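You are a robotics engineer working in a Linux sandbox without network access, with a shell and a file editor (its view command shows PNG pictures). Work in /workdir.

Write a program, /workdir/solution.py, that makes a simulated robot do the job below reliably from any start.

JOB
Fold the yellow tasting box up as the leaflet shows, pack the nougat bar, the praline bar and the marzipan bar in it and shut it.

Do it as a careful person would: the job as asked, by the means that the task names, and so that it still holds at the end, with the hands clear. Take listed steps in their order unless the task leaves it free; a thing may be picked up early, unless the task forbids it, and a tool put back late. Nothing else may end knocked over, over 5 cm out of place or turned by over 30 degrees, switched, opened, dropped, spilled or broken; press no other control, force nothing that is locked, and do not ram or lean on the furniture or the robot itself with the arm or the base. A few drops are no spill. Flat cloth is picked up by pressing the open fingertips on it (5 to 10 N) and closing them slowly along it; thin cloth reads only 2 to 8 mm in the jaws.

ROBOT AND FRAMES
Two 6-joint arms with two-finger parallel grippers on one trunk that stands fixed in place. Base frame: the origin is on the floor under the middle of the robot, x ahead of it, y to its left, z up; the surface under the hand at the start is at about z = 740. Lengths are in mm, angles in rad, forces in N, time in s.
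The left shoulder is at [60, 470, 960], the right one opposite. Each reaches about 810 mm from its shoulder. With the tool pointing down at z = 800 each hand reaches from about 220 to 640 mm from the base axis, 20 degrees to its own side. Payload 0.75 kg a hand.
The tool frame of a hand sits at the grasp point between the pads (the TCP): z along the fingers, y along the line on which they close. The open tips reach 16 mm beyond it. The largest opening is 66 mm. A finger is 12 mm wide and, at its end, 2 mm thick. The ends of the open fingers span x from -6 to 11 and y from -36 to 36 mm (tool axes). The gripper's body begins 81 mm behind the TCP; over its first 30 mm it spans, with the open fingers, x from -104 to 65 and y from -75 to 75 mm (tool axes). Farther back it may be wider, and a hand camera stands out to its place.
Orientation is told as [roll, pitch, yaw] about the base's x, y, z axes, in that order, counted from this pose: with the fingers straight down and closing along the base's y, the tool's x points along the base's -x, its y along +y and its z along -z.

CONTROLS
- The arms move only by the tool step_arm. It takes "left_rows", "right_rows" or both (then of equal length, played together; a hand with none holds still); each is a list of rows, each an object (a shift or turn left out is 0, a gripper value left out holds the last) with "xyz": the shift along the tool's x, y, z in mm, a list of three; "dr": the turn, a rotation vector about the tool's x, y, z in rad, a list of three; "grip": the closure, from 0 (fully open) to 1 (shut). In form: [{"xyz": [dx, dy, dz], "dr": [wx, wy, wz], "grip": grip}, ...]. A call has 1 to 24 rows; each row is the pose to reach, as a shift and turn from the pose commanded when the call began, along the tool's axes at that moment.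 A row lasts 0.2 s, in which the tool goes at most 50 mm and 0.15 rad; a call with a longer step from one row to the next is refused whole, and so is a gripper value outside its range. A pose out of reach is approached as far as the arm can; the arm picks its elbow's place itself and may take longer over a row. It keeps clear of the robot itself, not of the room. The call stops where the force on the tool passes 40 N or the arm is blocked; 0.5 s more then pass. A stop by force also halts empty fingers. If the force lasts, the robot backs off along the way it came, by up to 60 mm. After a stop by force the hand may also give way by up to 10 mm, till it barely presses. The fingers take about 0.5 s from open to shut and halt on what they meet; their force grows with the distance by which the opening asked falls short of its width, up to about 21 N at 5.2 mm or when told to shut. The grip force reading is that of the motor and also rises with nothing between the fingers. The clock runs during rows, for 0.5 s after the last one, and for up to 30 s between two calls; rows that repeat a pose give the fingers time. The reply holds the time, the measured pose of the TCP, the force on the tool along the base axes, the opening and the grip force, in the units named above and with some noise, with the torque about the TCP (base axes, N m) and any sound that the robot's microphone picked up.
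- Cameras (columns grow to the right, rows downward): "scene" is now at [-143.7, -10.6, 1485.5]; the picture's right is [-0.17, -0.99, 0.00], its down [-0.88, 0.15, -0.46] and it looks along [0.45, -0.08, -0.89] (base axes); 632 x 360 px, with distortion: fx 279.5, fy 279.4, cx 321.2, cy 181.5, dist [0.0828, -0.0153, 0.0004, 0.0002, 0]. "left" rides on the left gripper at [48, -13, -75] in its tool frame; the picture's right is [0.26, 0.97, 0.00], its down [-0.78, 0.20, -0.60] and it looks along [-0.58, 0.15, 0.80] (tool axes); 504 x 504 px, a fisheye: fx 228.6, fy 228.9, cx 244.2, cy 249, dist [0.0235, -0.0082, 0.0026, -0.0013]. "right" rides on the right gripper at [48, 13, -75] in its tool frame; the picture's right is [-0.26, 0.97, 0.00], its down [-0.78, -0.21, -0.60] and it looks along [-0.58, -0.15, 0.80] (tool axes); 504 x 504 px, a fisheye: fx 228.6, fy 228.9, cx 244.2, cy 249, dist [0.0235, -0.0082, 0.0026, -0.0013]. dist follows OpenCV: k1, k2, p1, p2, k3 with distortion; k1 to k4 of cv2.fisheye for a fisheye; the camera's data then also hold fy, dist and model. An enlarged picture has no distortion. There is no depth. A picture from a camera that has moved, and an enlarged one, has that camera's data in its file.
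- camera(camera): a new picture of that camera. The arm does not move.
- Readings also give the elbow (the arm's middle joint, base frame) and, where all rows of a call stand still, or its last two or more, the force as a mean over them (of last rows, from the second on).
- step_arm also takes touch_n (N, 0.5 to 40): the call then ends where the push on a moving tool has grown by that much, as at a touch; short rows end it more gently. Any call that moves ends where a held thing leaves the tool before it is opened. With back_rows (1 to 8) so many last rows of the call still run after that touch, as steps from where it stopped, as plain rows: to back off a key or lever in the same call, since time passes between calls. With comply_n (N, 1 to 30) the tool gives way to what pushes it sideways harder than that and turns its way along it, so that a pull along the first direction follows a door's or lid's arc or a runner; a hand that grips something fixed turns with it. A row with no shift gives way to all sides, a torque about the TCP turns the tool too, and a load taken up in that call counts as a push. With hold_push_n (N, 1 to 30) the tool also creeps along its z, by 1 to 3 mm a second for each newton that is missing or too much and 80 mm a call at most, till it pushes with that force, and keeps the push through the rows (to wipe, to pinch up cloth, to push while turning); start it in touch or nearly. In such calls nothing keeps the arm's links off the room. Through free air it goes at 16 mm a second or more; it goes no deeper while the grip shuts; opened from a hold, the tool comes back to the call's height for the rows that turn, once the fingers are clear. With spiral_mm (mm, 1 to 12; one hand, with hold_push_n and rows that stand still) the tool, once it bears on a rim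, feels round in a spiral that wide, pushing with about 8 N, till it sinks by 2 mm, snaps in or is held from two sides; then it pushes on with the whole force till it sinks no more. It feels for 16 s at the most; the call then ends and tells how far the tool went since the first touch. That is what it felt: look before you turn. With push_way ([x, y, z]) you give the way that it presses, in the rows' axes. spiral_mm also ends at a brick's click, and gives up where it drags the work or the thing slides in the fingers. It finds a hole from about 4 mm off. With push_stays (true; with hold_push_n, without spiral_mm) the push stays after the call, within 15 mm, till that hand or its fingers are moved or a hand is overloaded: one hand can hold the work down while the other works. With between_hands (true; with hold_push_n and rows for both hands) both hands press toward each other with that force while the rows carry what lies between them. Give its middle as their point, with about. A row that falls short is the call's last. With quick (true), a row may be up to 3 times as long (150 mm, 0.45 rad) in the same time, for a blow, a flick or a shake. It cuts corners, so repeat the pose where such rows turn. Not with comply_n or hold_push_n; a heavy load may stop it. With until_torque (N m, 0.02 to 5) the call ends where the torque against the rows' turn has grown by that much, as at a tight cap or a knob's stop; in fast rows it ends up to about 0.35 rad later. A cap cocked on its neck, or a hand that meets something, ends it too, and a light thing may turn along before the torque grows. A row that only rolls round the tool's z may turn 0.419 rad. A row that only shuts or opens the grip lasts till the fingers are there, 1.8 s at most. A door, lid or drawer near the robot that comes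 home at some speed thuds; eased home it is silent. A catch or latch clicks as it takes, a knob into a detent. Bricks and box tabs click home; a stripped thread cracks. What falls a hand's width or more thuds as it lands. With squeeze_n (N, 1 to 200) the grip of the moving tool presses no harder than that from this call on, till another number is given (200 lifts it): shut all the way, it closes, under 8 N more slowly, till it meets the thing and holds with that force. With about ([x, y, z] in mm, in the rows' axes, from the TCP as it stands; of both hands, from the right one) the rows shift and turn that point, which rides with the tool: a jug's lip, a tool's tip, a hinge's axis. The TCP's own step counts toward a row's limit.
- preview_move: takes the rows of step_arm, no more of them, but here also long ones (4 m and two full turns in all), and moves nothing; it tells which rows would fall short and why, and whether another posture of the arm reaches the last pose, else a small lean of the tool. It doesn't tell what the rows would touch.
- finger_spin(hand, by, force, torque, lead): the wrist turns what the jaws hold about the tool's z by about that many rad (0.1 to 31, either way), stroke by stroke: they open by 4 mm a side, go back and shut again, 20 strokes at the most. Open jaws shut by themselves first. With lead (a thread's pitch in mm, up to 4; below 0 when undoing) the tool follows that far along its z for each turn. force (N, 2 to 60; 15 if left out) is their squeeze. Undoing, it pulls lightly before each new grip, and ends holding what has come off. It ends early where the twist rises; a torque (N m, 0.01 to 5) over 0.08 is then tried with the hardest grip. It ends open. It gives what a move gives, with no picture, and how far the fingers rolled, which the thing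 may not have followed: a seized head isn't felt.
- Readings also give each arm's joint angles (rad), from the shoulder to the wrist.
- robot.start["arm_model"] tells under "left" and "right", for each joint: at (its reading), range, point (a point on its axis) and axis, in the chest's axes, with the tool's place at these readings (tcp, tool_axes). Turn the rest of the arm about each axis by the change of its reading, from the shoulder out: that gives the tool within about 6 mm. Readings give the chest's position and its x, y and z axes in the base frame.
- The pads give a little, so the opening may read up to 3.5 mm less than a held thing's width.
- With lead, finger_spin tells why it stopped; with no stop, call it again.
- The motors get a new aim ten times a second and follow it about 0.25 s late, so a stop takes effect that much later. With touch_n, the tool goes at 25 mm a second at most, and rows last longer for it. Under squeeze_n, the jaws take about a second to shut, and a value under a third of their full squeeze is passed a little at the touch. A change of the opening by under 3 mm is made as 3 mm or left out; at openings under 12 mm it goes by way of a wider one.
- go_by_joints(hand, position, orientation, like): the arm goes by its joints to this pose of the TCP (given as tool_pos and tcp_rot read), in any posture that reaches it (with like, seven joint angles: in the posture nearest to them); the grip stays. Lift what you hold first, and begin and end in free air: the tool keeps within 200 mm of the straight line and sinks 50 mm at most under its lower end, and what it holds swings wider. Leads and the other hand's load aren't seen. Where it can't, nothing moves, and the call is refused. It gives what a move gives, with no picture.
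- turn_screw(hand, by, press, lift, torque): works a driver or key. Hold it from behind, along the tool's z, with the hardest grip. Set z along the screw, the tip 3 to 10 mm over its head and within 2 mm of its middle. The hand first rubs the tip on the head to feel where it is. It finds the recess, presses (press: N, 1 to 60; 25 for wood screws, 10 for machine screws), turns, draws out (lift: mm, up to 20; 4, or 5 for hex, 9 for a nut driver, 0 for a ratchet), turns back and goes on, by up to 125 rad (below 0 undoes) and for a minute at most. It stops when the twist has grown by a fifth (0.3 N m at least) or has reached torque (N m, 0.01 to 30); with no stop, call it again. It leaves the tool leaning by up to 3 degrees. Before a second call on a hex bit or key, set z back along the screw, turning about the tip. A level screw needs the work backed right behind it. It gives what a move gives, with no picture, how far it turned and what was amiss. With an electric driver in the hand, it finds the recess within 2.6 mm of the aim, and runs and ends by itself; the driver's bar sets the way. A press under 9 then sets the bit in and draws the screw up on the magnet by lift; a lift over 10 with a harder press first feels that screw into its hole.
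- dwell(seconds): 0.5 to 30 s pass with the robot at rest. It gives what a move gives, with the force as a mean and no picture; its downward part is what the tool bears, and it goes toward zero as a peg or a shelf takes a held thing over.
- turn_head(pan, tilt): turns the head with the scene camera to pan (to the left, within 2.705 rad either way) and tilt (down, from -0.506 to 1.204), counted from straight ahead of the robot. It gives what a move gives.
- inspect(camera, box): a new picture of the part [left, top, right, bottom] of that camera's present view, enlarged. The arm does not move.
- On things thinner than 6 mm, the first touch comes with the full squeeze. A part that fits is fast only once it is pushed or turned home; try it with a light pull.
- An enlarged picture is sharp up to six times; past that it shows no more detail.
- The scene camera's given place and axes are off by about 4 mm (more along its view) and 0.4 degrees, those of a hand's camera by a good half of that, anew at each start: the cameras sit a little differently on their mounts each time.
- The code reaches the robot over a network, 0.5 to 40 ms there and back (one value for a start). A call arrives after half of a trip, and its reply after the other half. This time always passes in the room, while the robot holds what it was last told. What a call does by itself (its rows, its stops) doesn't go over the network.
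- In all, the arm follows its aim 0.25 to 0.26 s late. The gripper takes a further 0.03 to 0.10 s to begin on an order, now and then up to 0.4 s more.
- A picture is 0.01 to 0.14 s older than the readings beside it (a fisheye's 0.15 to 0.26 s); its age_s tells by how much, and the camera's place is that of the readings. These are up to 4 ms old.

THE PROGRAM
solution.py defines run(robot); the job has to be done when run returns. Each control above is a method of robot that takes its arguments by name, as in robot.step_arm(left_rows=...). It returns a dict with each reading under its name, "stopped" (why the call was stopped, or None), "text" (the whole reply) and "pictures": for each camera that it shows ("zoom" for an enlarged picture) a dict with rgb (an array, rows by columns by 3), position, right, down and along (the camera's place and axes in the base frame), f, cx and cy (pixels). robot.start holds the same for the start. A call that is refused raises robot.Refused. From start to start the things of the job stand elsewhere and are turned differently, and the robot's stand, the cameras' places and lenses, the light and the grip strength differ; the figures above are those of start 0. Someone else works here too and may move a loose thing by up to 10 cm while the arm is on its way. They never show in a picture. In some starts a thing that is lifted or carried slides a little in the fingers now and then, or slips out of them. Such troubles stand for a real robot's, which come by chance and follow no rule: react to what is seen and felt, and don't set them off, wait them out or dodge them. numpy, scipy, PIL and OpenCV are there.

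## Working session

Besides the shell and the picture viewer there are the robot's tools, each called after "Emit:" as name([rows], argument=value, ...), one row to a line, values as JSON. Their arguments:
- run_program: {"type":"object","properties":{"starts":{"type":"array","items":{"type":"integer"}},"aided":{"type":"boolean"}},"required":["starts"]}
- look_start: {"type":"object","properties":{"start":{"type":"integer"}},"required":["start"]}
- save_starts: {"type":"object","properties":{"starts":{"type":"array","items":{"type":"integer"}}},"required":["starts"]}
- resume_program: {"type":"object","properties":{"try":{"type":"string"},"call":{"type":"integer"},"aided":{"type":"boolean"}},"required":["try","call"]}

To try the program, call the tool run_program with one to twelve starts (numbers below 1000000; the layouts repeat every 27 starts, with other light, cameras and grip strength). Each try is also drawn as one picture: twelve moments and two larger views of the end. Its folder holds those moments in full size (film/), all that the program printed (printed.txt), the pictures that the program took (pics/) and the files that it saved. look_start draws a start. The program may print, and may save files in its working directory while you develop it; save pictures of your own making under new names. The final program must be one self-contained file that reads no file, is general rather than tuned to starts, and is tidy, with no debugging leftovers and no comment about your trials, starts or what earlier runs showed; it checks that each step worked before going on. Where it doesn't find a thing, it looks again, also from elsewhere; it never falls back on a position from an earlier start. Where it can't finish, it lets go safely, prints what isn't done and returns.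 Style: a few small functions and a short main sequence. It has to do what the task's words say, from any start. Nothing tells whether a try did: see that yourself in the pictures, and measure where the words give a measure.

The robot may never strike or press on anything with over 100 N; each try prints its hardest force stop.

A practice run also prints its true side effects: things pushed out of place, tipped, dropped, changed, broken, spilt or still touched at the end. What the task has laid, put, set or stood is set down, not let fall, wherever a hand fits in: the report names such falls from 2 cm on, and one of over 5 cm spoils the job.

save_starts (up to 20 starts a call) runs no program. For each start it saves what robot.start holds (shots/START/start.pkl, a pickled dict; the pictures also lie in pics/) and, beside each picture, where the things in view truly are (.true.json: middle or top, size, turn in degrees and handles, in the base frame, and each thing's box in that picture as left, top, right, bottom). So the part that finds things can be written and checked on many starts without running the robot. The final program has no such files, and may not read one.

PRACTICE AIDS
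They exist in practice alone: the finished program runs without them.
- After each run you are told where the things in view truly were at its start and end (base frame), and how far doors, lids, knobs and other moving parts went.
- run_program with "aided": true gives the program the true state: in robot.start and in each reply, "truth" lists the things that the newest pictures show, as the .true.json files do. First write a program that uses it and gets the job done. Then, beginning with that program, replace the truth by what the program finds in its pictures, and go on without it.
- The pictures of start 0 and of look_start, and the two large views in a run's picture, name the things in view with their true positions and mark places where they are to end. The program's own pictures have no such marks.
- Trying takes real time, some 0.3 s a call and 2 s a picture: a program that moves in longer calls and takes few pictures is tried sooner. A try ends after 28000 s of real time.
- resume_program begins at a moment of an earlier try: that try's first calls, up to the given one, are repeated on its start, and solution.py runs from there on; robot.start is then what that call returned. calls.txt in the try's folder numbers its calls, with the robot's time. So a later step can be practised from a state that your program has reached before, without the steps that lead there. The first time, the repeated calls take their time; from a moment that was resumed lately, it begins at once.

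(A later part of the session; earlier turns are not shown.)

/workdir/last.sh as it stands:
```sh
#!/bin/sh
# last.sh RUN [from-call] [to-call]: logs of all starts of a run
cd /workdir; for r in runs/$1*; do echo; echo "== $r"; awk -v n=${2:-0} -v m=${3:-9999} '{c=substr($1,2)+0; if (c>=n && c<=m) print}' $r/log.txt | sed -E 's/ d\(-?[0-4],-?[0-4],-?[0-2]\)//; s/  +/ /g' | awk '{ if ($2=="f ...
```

Emit:
run_program(starts=[0,4], aided=true)

```text
start 0: the program ran to its end; ended at 480 s after 313 calls; force stops 0; side effects: tasting roll is still touched; tasting inner is still touched; picture: runs/069_start0/film.png
truly, at the start (base frame, mm): yellow tasting box middle [451.0, 51.0, 741.0], turned -165.0 degrees; nougat bar middle [348.0, -268.0, 750.0], turned -109.0 degrees; yellow tasting box inside top [451.0, 49.0, 743.0], turned -165.0 degrees; praline bar middle [462.0, -299.0, 750.0], turned -160.0 degrees; marzipan bar middle [493.0, 418.0, 750.0], turned -143.0 degrees; yellow tasting box inner wall middle [418.0, 170.0, 741.0], turned to 0.0 degrees (shut 90.0, open 0.0); yellow tasting box wall top middle [424.0, 149.0, 741.0], turned to -0.0 degrees (shut 90.0, open 0.0); yellow tasting box front wall middle [429.0, 128.0, 741.0], turned to -0.0 degrees (shut 90.0, open 0.0); yellow tasting box right back ear middle [375.0, -52.0, 741.0], turned to 0.0 degrees (shut 90.0, open 0.0); yellow tasting box right lid wing middle [405.0, -125.0, 741.0], turned to 0.0 degrees (shut 90.0, open 0.0); yellow tasting box right front ear middle [333.0, 102.0, 741.0], turned to -0.0 degrees (shut 90.0, open 0.0); yellow tasting box right side middle [354.0, 24.0, 741.0], turned to 0.0 degrees (shut 90.0, open 0.0); yellow tasting box left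 front ear middle [526.0, 155.0, 741.0], turned to 0.0 degrees (shut 90.0, open 0.0); yellow tasting box lid middle [492.0, -99.0, 741.0], turned to -0.0 degrees (shut 90.0, open 0.0); yellow tasting box back wall middle [472.0, -27.0, 741.0], turned to -0.0 degrees (shut 90.0, open 0.0); yellow tasting box lid flap middle [510.0, -167.0, 741.0], turned to 0.0 degrees (shut 90.0, open 0.0)
truly, at the end (base frame, mm): yellow tasting box middle [328.0, -465.0, 907.0], turned 178.0 degrees; nougat bar middle [348.0, -268.0, 750.0], turned -109.0 degrees; yellow tasting box inside top [328.0, -468.0, 908.0], turned 178.0 degrees; praline bar middle [462.0, -299.0, 750.0], turned -160.0 degrees; marzipan bar middle [493.0, 418.0, 750.0], turned -143.0 degrees; yellow tasting box inner wall middle [337.0, -405.0, 997.0], turned to 37.0 degrees (shut 90.0, open 0.0); yellow tasting box wall top middle [336.0, -396.0, 977.0], turned to 20.6 degrees (shut 90.0, open 0.0); yellow tasting box front wall middle [334.0, -406.0, 958.0], turned to 27.9 degrees (shut 90.0, open 0.0); yellow tasting box right front ear middle [268.0, -421.0, 969.0], turned to 67.0 degrees (shut 90.0, open 0.0); yellow tasting box left front ear middle [394.0, -429.0, 953.0], turned to 83.5 degrees (shut 90.0, open 0.0); yellow tasting box right side middle [243.0, -472.0, 929.0], turned to 74.1 degrees (shut 90.0, open 0.0); yellow tasting box left side middle [412.0, -479.0, 916.0], turned to 83.7 degrees (shut 90.0, open 0.0); yellow tasting box right back ear middle [259.0, -526.0, 898.0], turned to 84.0 degrees (shut 90.0, open 0.0); yellow tasting box left back ear middle [387.0, -529.0, 886.0], turned to 85.1 degrees (shut 90.0, open 0.0); yellow tasting box back wall middle [322.0, -532.0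, 863.0], turned to 0.3 degrees (shut 90.0, open 0.0); yellow tasting box lid middle [317.0, -595.0, 822.0], turned to 0.7 degrees (shut 90.0, open 0.0)
truly, parts that move: yellow tasting box inner wall turns from 90 (shut) to 0 (open) degrees: 0 at the start, -1.3 to 121.6 on the way, 37 at the end; yellow tasting box wall top turns from 90 (shut) to 0 (open) degrees: -0 at the start, -0.1 to 60.3 on the way, 20.6 at the end; yellow tasting box front wall turns from 90 (shut) to 0 (open) degrees: -0 at the start, -0.1 to 93.4 on the way, 27.9 at the end; yellow tasting box right back ear turns from 90 (shut) to 0 (open) degrees: 0 at the start, -5.5 to 149.1 on the way, 84 at the end; yellow tasting box right lid wing turns from 90 (shut) to 0 (open) degrees: 0 at the start, 0 to 0.1 on the way, 0.1 at the end; yellow tasting box right front ear turns from 90 (shut) to 0 (open) degrees: -0 at the start, -5.5 to 145.5 on the way, 67 at the end; yellow tasting box right side turns from 90 (shut) to 0 (open) degrees: 0 at the start, 0 to 136.9 on the way, 74.1 at the end; yellow tasting box left front ear turns from 90 (shut) to 0 (open) degrees: 0 at the start, -12.9 to 148.8 on the way, 83.5 at the end

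start 4: the program ran to its end; ended at 441 s after 293 calls; force stops 1, the hardest at 40 N; side effects: tasting inner is still touched; picture: runs/069_start4/film.png
truly, at the start (base frame, mm): yellow tasting box middle [478.0, -55.0, 741.0], turned 7.0 degrees; nougat bar middle [370.0, -277.0, 750.0], turned 1.0 degrees; yellow tasting box inside top [478.0, -53.0, 743.0], turned 7.0 degrees; praline bar middle [570.0, -272.0, 750.0], turned -176.0 degrees; marzipan bar middle [487.0, 314.0, 750.0], turned -165.0 degrees; yellow tasting box left lid wing middle [369.0, 91.0, 741.0], turned to 0.0 degrees (shut 90.0, open 0.0); yellow tasting box left back ear middle [369.0, 12.0, 741.0], turned to 0.0 degrees (shut 90.0, open 0.0); yellow tasting box inner wall middle [493.0, -178.0, 741.0], turned to 0.0 degrees (shut 90.0, open 0.0); yellow tasting box lid middle [459.0, 99.0, 741.0], turned to -0.0 degrees (shut 90.0, open 0.0); yellow tasting box lid flap middle [450.0, 169.0, 741.0], turned to 0.0 degrees (shut 90.0, open 0.0); yellow tasting box wall top middle [490.0, -156.0, 741.0], turned to -0.0 degrees (shut 90.0, open 0.0); yellow tasting box left front ear middle [389.0, -147.0, 741.0], turned to 0.0 degrees (shut 90.0, open 0.0); yellow tasting box front wall middle [488.0, -135.0, 741.0], turned to -0.0 degrees (shut 90.0, open 0.0); yellow tasting box back wall middle [468.0, 25.0, 741.0], turned to -0.0 degrees (shut 90.0, open 0.0); yellow tasting box left side middle [378.0, -67.0, 741.0], turned to 0.0 degrees (shut 90.0, open 0.0); yellow tasting box right lid wing middle [548.0, 113.0, 741.0], turned to 0.0 degrees (shut 90.0, open 0.0)
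truly, at the end (base frame, mm): yellow tasting box middle [434.0, 17.0, 741.0], turned -87.0 degrees; nougat bar middle [370.0, -277.0, 750.0], turned 1.0 degrees; yellow tasting box inside top [436.0, 18.0, 743.0], turned -87.0 degrees; praline bar middle [570.0, -272.0, 750.0], turned -176.0 degrees; marzipan bar middle [487.0, 314.0, 750.0], turned -165.0 degrees; yellow tasting box inner wall middle [398.0, 16.0, 790.0], turned to 5.6 degrees (shut 90.0, open 0.0); yellow tasting box wall top middle [379.0, 15.0, 780.0], turned to 50.8 degrees (shut 90.0, open 0.0); yellow tasting box front wall middle [374.0, 14.0, 760.0], turned to 96.2 degrees (shut 90.0, open 0.0); yellow tasting box right front ear middle [389.0, -52.0, 765.0], turned to 115.4 degrees (shut 90.0, open 0.0); yellow tasting box left back ear middle [491.0, 87.0, 765.0], turned to 83.7 degrees (shut 90.0, open 0.0); yellow tasting box right side middle [438.0, -69.0, 759.0], turned to 72.8 degrees (shut 90.0, open 0.0); yellow tasting box left side middle [429.0, 104.0, 759.0], turned to 72.7 degrees (shut 90.0, open 0.0); yellow tasting box left front ear middle [382.0, 82.0, 765.0], turned to 115.5 degrees (shut 90.0, open 0.0); yellow tasting box back wall middle [514.0, 22.0, 741.0], turned to -0.0 degrees (shut 90.0, open 0.0); yellow tasting box right back ear middle [498.0, -46.0, 765.0], turned to 83.6 degrees (shut 90.0, open 0.0); yellow tasting box lid middle [589.0, 25.0, 741.0], turned to 0.0 degrees (shut 90.0, open 0.0)
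truly, parts that move: yellow tasting box left lid wing turns from 90 (shut) to 0 (open) degrees: 0 at the start, 0 to 4.4 on the way, 1.4 at the end; yellow tasting box left back ear turns from 90 (shut) to 0 (open) degrees: 0 at the start, -17.7 to 148.2 on the way, 83.7 at the end; yellow tasting box inner wall turns from 90 (shut) to 0 (open) degrees: 0 at the start, 0 to 12 on the way, 5.6 at the end; yellow tasting box lid turns from 90 (shut) to 0 (open) degrees: -0 at the start, -0.2 to 0.3 on the way, 0 at the end; yellow tasting box lid flap turns from 90 (shut) to 0 (open) degrees: 0 at the start, 0 to 0.1 on the way, 0.1 at the end; yellow tasting box wall top turns from 90 (shut) to 0 (open) degrees: -0 at the start, -0.1 to 61.9 on the way, 50.8 at the end; yellow tasting box left front ear turns from 90 (shut) to 0 (open) degrees: 0 at the start, -17.7 to 152 on the way, 115.5 at the end; yellow tasting box front wall turns from 90 (shut) to 0 (open) degrees: -0 at the start, -0.1 to 104.2 on the way, 96.2 at the end
```

```bash
cd /workdir && W=520 ./last.sh 069_start0; W=520 ./last.sh 069_start4 30 | grep -v fold_ear
```

```text
== runs/069_start0
 | survey 0.03 451,51,-165
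#16 bar nougat [ 357. -270.] nou(348,-268,750,-109) pra(462,-299,750,-160) mar(493,418,750,-143)
#18 shove | look l [-1,-3,3] 0.01 451,51,-165 d(3,-4,3) | look r [4,-4,6] 0.02 451,51,-165 | survey 0.23 0.02 408,21,-118
#34 shove | look l [-1,1,-1] 0.02 408,21,-118 | look r [-1,3,0] 0.01 408,21,-118 | survey 0.02 413,5,-101
#48 shove | look l [1,0,0] 0.03 413,5,-101 | look r [0,0,0] 0.02 413,5,-101 | survey 0.02 399,-3,-94
#63 bar nougat [ 357. -270.] nou(348,-268,750,-109) pra(462,-299,750,-160) mar(493,418,750,-143)
#65 MARK after 0 lay_out t 73.1 real 79
#65 fold_side right | look l [0,1,1] 0.02 399,-3,-94 | held (-103, 0) [-102,1,6] | look r [2,-1,1] 0.02 400,-4,-94 (44,3)/(43,1) (36,3)/(37,-3) (34,3)/(37,5) (26,57)/(28,56) (53,55)/(55,55) (51,9)/(50,10) (30,5)/(24,2) | look r [-3,-4,-2] 0.02 398,3,-96 RS=14 LS=15 (23,12)/(23,15) | peek 398,5,-96 d(-0,-6,1) RS=137/18 RBE=-6 RFE=-6 | survey 0.03 398,4,-96 RFE=-1 RS=81 RBE=-1
#105 fold_side left | look r [1,3,4] 0.03 398,4,-96 | held (38, 20) [39,21,6] | look l [3,0,1] 0.02 399,4,-96 (27,4)/(24,2) (16,14)/(23,15) | peek 400,1,-97 LS=140/18 LBE=-13/-0 LFE=-13/-0 | survey 0.03 400,2,-97 LFE=-0 LS=84 LBE=-0
#133 MARK after 1 fold_sides t 185.6 real 215
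#133 fold_ear left -1 | look r [0,0,0] 0.03 400,2,-97 | held (38, 28) [38,29,5] | look l [-3,0,-1] 0.05 401,2,-97 | survey 0.03 401,2,-97 LFE=84
#151 fold_ear left 1 | look r [1,0,0] 0.03 401,2,-97 | held (38, 28) [39,29,5] | look l [0,1,-3] 0.05 402,2,-96 | survey 0.03 403,2,-97 LBE=86
#168 fold_ear right -1 | look l [3,1,2] 0.03 403,2,-97 | held (-38, 28) [-39,28,5] | look r [-1,-2,0] 0.05 403,4,-98 | survey 0.02 403,5,-98 RFE=82
#186 fold_ear right 1 | look l [1,0,-1] 0.03 403,5,-98 | held (-38, 28) [-40,27,4] | look r [1,2,1] 0.03 403,8,-98 d(0,-6,0) | survey 0.02 403,9,-98 RBE=84
#203 MARK after 2 fold_ears t 325.0 real 383
#203 pry_front | look l [0,-1,0] 0.03 403,9,-98 | held (-38, 28) [-38,29,4] | look r [0,3,-1] 0.03 424,17,-99 (84,1)/(85,1) (77,1)/(78,-3) (77,1)/(78,5) (31,47)/(62,46) (83,53)/(84,58) | survey 0.03 428,16,-97
#221 raise_front | look l [0,0,0] 0.03 428,16,-97 WT=15 | held (-38, 28) [-40,26,4] | look r [-1,-1,0] 0.02 428,19,-97 (75,1)/(72,2) (-1,25)/(-2,28) | peek 431,21,-97 FW=92/-0 LFE=105/84 RFE=101/84 (59,15)/(62,22) | survey 0.05 431,21,-97 LFE=84 RFE=82 FW=48
#238 lock_front | look l [0,0,0] 0.04 431,21,-97 | held (-38, 28) [-39,27,4] | look r [-1,0,-1] 0.1 431,23,-97 | look l [2,-2,-6] 0.13 427,32,-97 tilt2 d(4,-5,1) RFE=90/82 FW=91/97 IW=120 WT=60 RS=87/78 LFE=90/84 LS=87
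#269 PRINT lock_front: the tabs have not clicked [('lock_front', 974), ('require', 23)] | survey 0.03 431,33,-96 LFE=84 LS=84 IW=70/118 WT=34/63 FW=53 RS=82
#277 lock_front | look l [0,2,1] 0.04 431,33,-96 IW=70/120 WT=34/61 RFE=82 | held (-38, 28) [-38,31,14] | look r [-1,-1,0] 0.07 431,33,-96 WT=34/61 IW=70/120 | look l [0,0,0] 0.23 469,30,-96 tilt7 d(-35,3,0) IW=40/118 WT=37/62 RFE=65/84 FW=30/88 RS=74/81
#302 PRINT lock_front: the box is not as it was [('lock_front', 968), ('approach', 754), ('look', 1402)]
#304 TXT left hand out of reach, approached as far as the arm can: row 1 (row 1: the arm can't take that pose from this posture; short by 0.0 mm and 0.052 rad) | survey 38885.0 23608.0 328,-465,178 tilt34 d(-128,239,94) IW=37/118 WT=21/62 FW=28/0 RFE=67/84 RS=74/81
#313 EXC [('experiment', 1443), ('steps', 1421), ('fold_front', 1278), ('fold', 1226), ('survey', 1406), ('survey', 675)] Trouble('the box is not found')

== runs/069_start4
 | survey 0.23 0.02 429,-39,-37
#34 shove | look l [-1,0,-2] 0.02 429,-39,-37 | look r [1,-1,1] 0.02 429,-39,-37 | survey 0.24 0.02 416,-10,-69
#50 shove | look l [-1,2,1] 0.02 416,-10,-69 | look r [0,1,0] 0.04 416,-10,-69 | survey 0.02 415,0,-77
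#64 shove | look l [0,1,0] 0.02 415,0,-77 | look r [1,1,0] 0.04 415,0,-77 | survey 0.02 402,3,-86
#78 shove | look l [0,-1,0] 0.04 402,3,-86 | look r [1,-1,0] 0.04 402,3,-86 | survey 0.01 400,3,-87
#93 bar nougat [ 374. -274.] nou(370,-277,750,1) pra(570,-272,750,-176) mar(487,314,750,-165)
#95 MARK after 0 lay_out t 108.2 real 120
#95 fold_side right | look l [0,1,1] 0.03 400,3,-87 | held (-103, 0) [-97,2,9] | look r [-2,4,1] 0.02 402,-1,-88 (44,3)/(44,1) (36,3)/(37,-3) (35,3)/(37,5) (27,56)/(28,56) (56,53)/(55,55) (52,9)/(50,10) (30,4)/(24,2) | look r [1,-5,-2] 0.02 400,6,-89 RS=13 LS=15 (26,13)/(23,15) | peek 400,8,-89 RS=137/11 RBE=-6/0 RFE=-6/0 | survey 0.02 400,8,-89 RFE=-1 RS=82 RBE=-1
#135 fold_side left | look r [-2,3,0] 0.03 400,8,-89 | held (38, 20) [41,22,5] | look l [1,2,-3] 0.03 400,6,-89 (25,5)/(24,2) (18,14)/(23,15) | peek 401,4,-89 d(-3,5,-1) LS=142/16 LBE=-18/0 LFE=-18/-0 | survey 0.02 401,5,-89 LFE=-6 LS=85 LBE=-6
#163 MARK after 1 fold_sides t 218.1 real 249
#233 pry_front | look l [0,-1,0] 0.04 402,0,-88 | held (-38, 28) [-37,29,8] | look r [1,1,-2] 0.04 425,5,-88 (80,1)/(84,1) (78,1)/(78,-3) (77,2)/(78,5) (45,40)/(62,46) (83,53)/(84,58) | survey 0.02 427,5,-87
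#251 raise_front | look l [0,1,-1] 0.04 427,5,-87 FW=12/0 WT=0/23 | held (-38, 28) [-37,28,7] | look r [4,-1,-2] 0.05 427,6,-86 WT=0/22 FW=12/0 (71,-1)/(72,2) (-2,24)/(-2,28) | peek 427,7,-86 WT=1/22 FW=92/0 LFE=106/88 RFE=103/85 (58,17)/(62,22) | survey 0.04 428,6,-86 RFE=83 LFE=86
#269 lock_front | look l [-1,-1,0] 0.04 428,6,-86 FW=48 WT=1/22 | held (-38, 28) [-37,28,7] | look r [-1,1,2] 0.18 427,8,-86 WT=1/21
#288 PRINT lock_front: a move fell short: stopped in row 1 (right hand): the force on the tool passed its limit at 40 N (the readings are from after the stop); the commanded pose is now the measured one [('lock_front', 963), ('track', 239), ('play', 321)]
#293 EXC [('experiment', 1443), ('steps', 1421), ('fold_front', 1278), ('fold', 1225), ('attempt', 1410), ('attempt', 1208), ('park', 748), ('rise', 253), ('move', 233), ('play', 321)] Trouble('a move fell short: stopped in row 5 (left hand): the arm was blocked (hand on the other arm); the commanded pose is now the measured one')
```

```bash
cd /workdir && ls && wc -l src/*.py dev.py e.py && cat mk.sh last.sh e.py && cat src/a_head.py src/b_arm.py
```

```text
__pycache__
an.py
an2.py
cal.pkl
dev.py
e.py
e064.py
ed.py
last.sh
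lib.py
lib0.py
m.png
m2.png
mk.sh
mont.py
pics
rect.py
rect_raw.png
runs
shots
show.py
solution.py
src
src_old1
start0
stiff.py
t.py
tmpvis.py
top.py
tr.py
vis0.py
x.py
   81 src/a_head.py
  242 src/b_arm.py
   90 src/c_see.py
  190 src/d_box.py
  137 src/e_find.py
  337 src/f_fold.py
  100 src/g_bars.py
  127 src/h_main.py
  137 dev.py
    2 e.py
 1443 total
#!/bin/sh
cd /workdir; cat src/*.py dev.py $EXTRA e.py > solution.py; python3 -m py_compile solution.py
#!/bin/sh
# last.sh RUN [from-call] [to-call]: logs of all starts of a run
cd /workdir; for r in runs/$1*; do echo; echo "== $r"; awk -v n=${2:-0} -v m=${3:-9999} '{c=substr($1,2)+0; if (c>=n && c<=m) print}' $r/log.txt | sed -E 's/ d\(-?[0-4],-?[0-4],-?[0-2]\)//; s/  +/ /g' | awk '{ if ($2=="f") printf " %s/%s", $3,$5; else if ($2=="look"||$2=="held"||$2=="peek"||$2=="survey") { $1=""; printf " |%s",$0 } else printf "\n%s",$0}' | cut -c1-${W:-420}; done
def experiment(robot):
    VERB[0]=1; rig=begin(robot); steps(rig,0,8)
"""Fold the tasting box, pack the three bars and shut it, with two soft-jointed arms."""
import re
from types import SimpleNamespace

import cv2
import numpy as np
from scipy.optimize import least_squares
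from scipy.spatial.transform import Rotation

# Lengths are in mm. Poses are 4 x 4 matrices. A hand's frame has the tool's axes and its
# origin between the fingertips.
X, Y, Z = np.eye(3)
TABLE = 740.0
TIP = np.array([3.3, 0.0, 15.2])  # from the TCP


class Trouble(Exception):
    """Something did not work."""


def require(condition, complaint):
    if not condition:
        raise Trouble(complaint)


# ---------------------------------------------------------------- geometry

def unit(v):
    return np.asarray(v, float) / np.linalg.norm(v)


def shift(*v):
    m = np.eye(4)
    m[:3, 3] = np.ravel(v)
    return m


def turn(vector, about=(0, 0, 0)):
    """The turn by a rotation vector about a point."""
    m = np.eye(4)
    m[:3, :3] = cv2.Rodrigues(np.asarray(vector, float))[0]
    m[:3, 3] = about - m[:3, :3] @ about
    return m


def spin(axis, degrees, about=(0, 0, 0)):
    return turn(unit(axis) * np.radians(degrees), about)


def inv(m):
    return np.linalg.inv(m)


def rotvec(m):
    return Rotation.from_matrix(m[:3, :3]).as_rotvec()


def apply(m, points):
    return np.asarray(points, float) @ m[:3, :3].T + m[:3, 3]


def between(a, b, t):
    m = turn(rotvec(b @ inv(a)) * t) @ a
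    m[:3, 3] = a[:3, 3] + t * (b[:3, 3] - a[:3, 3])
    return m


def hand_pose(point, along, across, part=(0, 0, 0)):
    """The hand pose with its fingers along `along`, its y near `across` and `part` at `point`."""
    z = unit(along)
    x = unit(np.cross(across, z))
    m = shift(point)
    m[:3, :3] = np.column_stack([x, np.cross(z, x), z])
    return m @ shift(-np.asarray(part, float))


def lean(tilt, heading):
    """Straight down, leant by `tilt` degrees toward `heading` degrees."""
    t, h = np.radians([tilt, heading])
    return np.array([np.sin(t) * np.cos(h), np.sin(t) * np.sin(h), -np.cos(t)])



# ---------------------------------------------------------------- arms

LOW = np.array([-3.0, -1.75, 0.30, -2.95, 0.12, -2.95])
HIGH = np.array([3.0, 1.17, 3.05, 2.95, 2.10, 2.95])
BODY = np.array([(20, 75, -90), (20, -75, -90), (-20, 75, -90), (-20, -75, -90), (62, 0, -90), (-107, 25, -97),
                 (-107, -25, -97)])  # the outermost corners of a gripper's body
STIFFNESS = np.array([43, 265, 227, 10, 37, 10]) * 1e3  # N mm a radian
# How far the command has to lead each joint against its friction, going forward and going back.
FRICTION = np.array([[2, 10, 8, 3, 2, 3], [-3, -27, -5, -3, -7, -3]]) * 1e-3
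TRIM = np.array([60, 25, 20, 100, 40, 50]) * 1e-3  # the most that is added to make up for a lag


def links(side, q):
    """The frames of the six joints and of the hand; side is 1 on the right, -1 on the left."""
    steps = (shift(60, -470 * side, 960) @ turn(Z * side * q[0]), turn(Y * q[1]),
             shift(60, 0, 300) @ turn(Y * q[2]), shift(0, 0, 300) @ turn(Z * side * q[3]),
             turn(Y * q[4]), turn(Z * side * q[5]), shift(200 * Z + TIP))
    frames = [steps[0]]
    for step in steps[1:]:
        frames.append(frames[-1] @ step)
    return frames


def joint_axes(side, q):
    """The direction of each joint's axis and a point on it."""
    frames = links(side, q)[:6]
    return (np.array([m[:3, :3] @ a for m, a in zip(frames, (Z * side, Y, Y, Z * side, Y, Z * side))]),
            np.array([m[:3, 3] for m in frames]))


def jacobian(side, q, point):
    axes, pivots = joint_axes(side, q)
    return np.cross(axes, point - pivots).T


def solve(side, pose):
    """The joint angles for a hand pose, with the elbow up and the wrist bent forward."""
    w = apply(pose, -200 * Z - TIP) - [60, -470 * side, 960]
    upper, crook = np.hypot(60, 300), np.arctan2(60, 300)
    d = min(np.linalg.norm(w), upper + 299.9)
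    waist = np.arctan2(w[1], w[0])
    shoulder = (np.arctan2(np.hypot(w[0], w[1]), w[2]) - crook
                - np.arccos((upper ** 2 + d ** 2 - 300 ** 2) / (2 * upper * d)))
    elbow = np.pi + crook - np.arccos((upper ** 2 + 300 ** 2 - d ** 2) / (600 * upper))
    m = inv(turn(Z * waist) @ turn(Y * (shoulder + elbow))) @ pose
    return np.array([side * waist, shoulder, elbow, side * np.arctan2(m[1, 2], m[0, 2]),
                     np.arccos(np.clip(m[2, 2], -1, 1)), side * np.arctan2(m[2, 1], -m[2, 0])])


def leeway(q):
    """How far the joints are from the nearest of their limits."""
    return min((q - LOW).min(), (HIGH - q).min())


def headroom(pose):
    """How far the gripper's body is above the table."""
    return apply(pose, BODY)[:, 2].min() - TABLE


def short_steps(rows):
    """The hands' commands row by row after the first, with rows put in where a step is too long."""
    result = []
    for old, new in zip(rows, rows[1:]):
        pairs = [(a, b, gap) for (a, _), (b, gap) in zip(old, new)]
        count = 1 + int(max(max(np.linalg.norm(b[:3, 3] - a[:3, 3]) / 46, np.linalg.norm(rotvec(b @ inv(a))) / 0.145)
                            for a, b, _ in pairs))
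        result += [[(between(a, b, (i + 1) / count), gap) for a, b, gap in pairs] for i in range(count)]
    return result


class Arm:
    """One arm. Goals are true hand poses; `error` is the joints' true angle less their reading.

    A path is a list of (joint goal, strain, opening); the strain is the extra command that makes
    the soft joints push with a force.
    """

    def __init__(self, rig, name):
        self.rig, self.name, self.side = rig, name, 1 if name == "right" else -1
        self.error, self.opening, self.friction = np.zeros(6), self.gap(), FRICTION.copy()
        self.take_readings()

    def take_readings(self):
        """At the start and after a stop the robot's command is the pose that it reads."""
        self.command, self.goal = self.read_pose(), self.read_joints()
        self.lead, self.strain = np.zeros(6), np.zeros(6)

    def read_pose(self):
        reply = self.rig.reply
        m = shift(reply[self.name + "_tool_pos"])
        m[:3, :3] = Rotation.from_euler("xyz", reply[self.name + "_tcp_rot"]).as_matrix() * [-1, 1, -1]
        return m @ shift(TIP)

    def read_joints(self):
        return solve(self.side, self.read_pose())

    def pose(self):
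        """Where the hand is."""
        return links(self.side, self.read_joints() + self.error)[-1]

    def aim(self):
        """Where the hand was last sent."""
        return links(self.side, self.goal + self.error)[-1]

    def gap(self):
        return self.rig.reply[self.name + "_finger_gap"]

    def line(self, poses, speed=80, forces=(0, 0, 0), part=(0, 0, 0), gaps=None, trim=0):
        """The path along straight lines through the poses, `part` pushing with a force at each."""
        path, a, start, opening = [], self.aim(), self.strain, self.opening
        gaps = np.broadcast_to(opening if gaps is None else gaps, len(poses))
        for b, force, gap in zip(poses, np.broadcast_to(forces, (len(poses), 3)), gaps):
            end = force @ jacobian(self.side, solve(self.side, b), apply(b, part)) / STIFFNESS + trim
            length = np.linalg.norm(b[:3, 3] - a[:3, 3]) + 250 * np.abs(end - start).max()
            count = int(max(length / (0.2 * speed), np.linalg.norm(rotvec(b @ inv(a))) / min(0.13, speed / 600))) + 1
            for t in np.arange(1, count + 1) / count:
                path.append((solve(self.side, between(a, b, t)) - self.error, start + t * (end - start),
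                             opening + t * (gap - opening)))
            a, start, opening = b, end, gap
        return path

    def swing(self, pose, gap=None):
        """The path on which the fingertips go straight to the pose and the wrist's joints turn evenly."""
        first, last = self.goal + self.error, solve(self.side, pose)
        a, b = self.aim()[:3, 3], pose[:3, 3]
        count = int(max(np.linalg.norm(b - a) / 40, np.abs(last - first)[3:].max() / 0.13)) + 1
        joints = np.linspace(first, last, count + 1)
        for q, point in zip(joints[:-1], np.linspace(a, b, count + 1)):
            for _ in range(4):
                tip = links(self.side, q)[-1][:3, 3]
                j = jacobian(self.side, q, tip)[:, :3]
                q[:3] += np.linalg.solve(j.T @ j + 400 * np.eye(3), j.T @ (point - tip))
        return [(q - self.error, np.zeros(6), self.opening if gap is None else gap) for q in joints[1:]]

    def commands(self, path):
        """The poses and openings to command for a path, each joint led by its friction."""
        if (min(leeway(row[0]) for row in path) < min(0, leeway(self.goal) - 0.01)
                or min(headroom(links(self.side, row[0] + self.error)[-1]) for row in path) < 5):
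            raise Trouble(f"the {self.name} hand cannot reach there")
        track = []
        for q, strain, self.opening in path:
            step = q + strain - self.goal - self.strain
            share = np.clip(np.abs(step) / 0.002, 0, 1)
            self.lead += share * (np.where(step > 0, *self.friction) - self.lead)
            self.goal, self.strain = q, strain
            track.append((links(self.side, q + strain + self.lead)[-1], self.opening))
        return track

    def move(self, *poses, speed=80, forces=(0, 0, 0), part=(0, 0, 0), gaps=None, **options):
        return self.rig.play({self: self.line(poses, speed, forces, part, gaps)}, **options)

    def track(self, poses, gaps=None):
        """Goes through the poses one by one and pushes the harder the more the hand lags."""
        trim = np.zeros(6)
        for pose, gap in zip(poses, np.broadcast_to(self.opening if gaps is None else gaps, len(poses))):
            self.rig.play({self: self.line([pose], 50, gaps=gap, trim=trim)})
            trim = np.clip(trim + 0.7 * (self.goal - self.read_joints()), -TRIM, TRIM)

    def settle(self):
        """Makes up for what the free hand still lacks of its goal."""
        for _ in range(3):
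            if np.linalg.norm(self.aim()[:3, 3] - self.pose()[:3, 3]) < 2:
                break
            self.lead += np.clip(self.goal - self.read_joints(), -0.02, 0.02)
            self.jaws(self.opening, rows=1)

    def rise(self, height=90):
        """Eases off and lifts the hand straight up to a height over the table."""
        here = self.aim()
        self.move(here, shift(0, 0, max(0, TABLE + height - here[2, 3])) @ here, speed=120)

    def press(self, force):
        """Pushes where the hand is; a stop by force only means that it pushes hard enough."""
        here = self.aim()
        try:
            self.move(here, forces=force, rest=1)
        except Trouble:
            self.move(here, forces=0.6 * np.asarray(force))

    def travel(self, pose, gap=None, **options):
        return self.rig.play({self: self.swing(pose, gap)}, **options)

    def jaws(self, gap, rows=3, **options):
        return self.rig.play({self: [(self.goal, self.strain, gap)] * rows}, **options)


class Rig:
    """The robot with its latest readings."""

    def __init__(self, robot):
        self.robot, self.reply, self.clicks = robot, robot.start, 0
        self.left, self.right = Arm(self, "left"), Arm(self, "right")

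    def other(self, arm):
        return self.left if arm is self.right else self.right

    def call(self, control, **arguments):
        reply = getattr(self.robot, control)(**arguments)
        if "left_tool_pos" in reply:
            self.reply = reply
        self.clicks += " ".join(re.findall("heard:.*", reply["text"])).count("click")
        return reply

    def feel_friction(self):
        """Rocks all joints a little, to learn how far they lag."""
        middles = {arm: arm.goal for arm in (self.left, self.right)}
        for turn_number in range(7):
            back = turn_number % 2
            self.play({arm: [(q + (0.5 - back) * 0.02 * k, np.zeros(6), arm.opening) for k in (1, 2, 2)]
                       for arm, q in middles.items()})
            for arm in middles:
                arm.friction[back] += 0.35 * (arm.goal - arm.read_joints()) * [1, 1, 1, 0, 1, 0]

    def send(self, arms, steps, options):
        rows = {}
        for arm, track in zip(arms, zip(*steps)):
            moves = [(shift(TIP) @ inv(arm.command) @ m @ shift(-TIP), gap) for m, gap in track]
            rows[arm.name + "_rows"] = [dict(xyz=m[:3, 3].tolist(), dr=rotvec(m).tolist(),
                                             grip=float(np.clip(1 - gap / 66, 0, 1))) for m, gap in moves]
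            arm.command = track[-1][0]
        return self.call("step_arm", **rows, **options)

    def play(self, paths, rest=0, **options):
        """Runs paths, one for each arm given, side by side, and rests for so many rows."""
        count = max(len(path) for path in paths.values()) + rest
        steps = list(zip(*[arm.commands(path + path[-1:] * (count - len(path))) for arm, path in paths.items()]))
        while steps:
            steps = short_steps([[(arm.command, 0) for arm in paths]] + steps)
            reply = self.send(paths, steps[:24], options)
            slipped = re.search(r"row (\d+).*left the tool", reply["stopped"] or "")
            short = max(map(float, re.findall(r"short by ([\d.]+) mm", reply["text"])), default=0)
            if slipped:
                for arm in paths:
                    arm.command = arm.read_pose()
            elif reply["stopped"] or short > 3:
                for arm in paths:
                    arm.take_readings()
                raise Trouble(f"a move fell short: {reply['stopped'] or 'out of reach'}")
            steps = steps[max(int(slipped[1]) - 1, 1) if slipped else 24:]
        return reply
```

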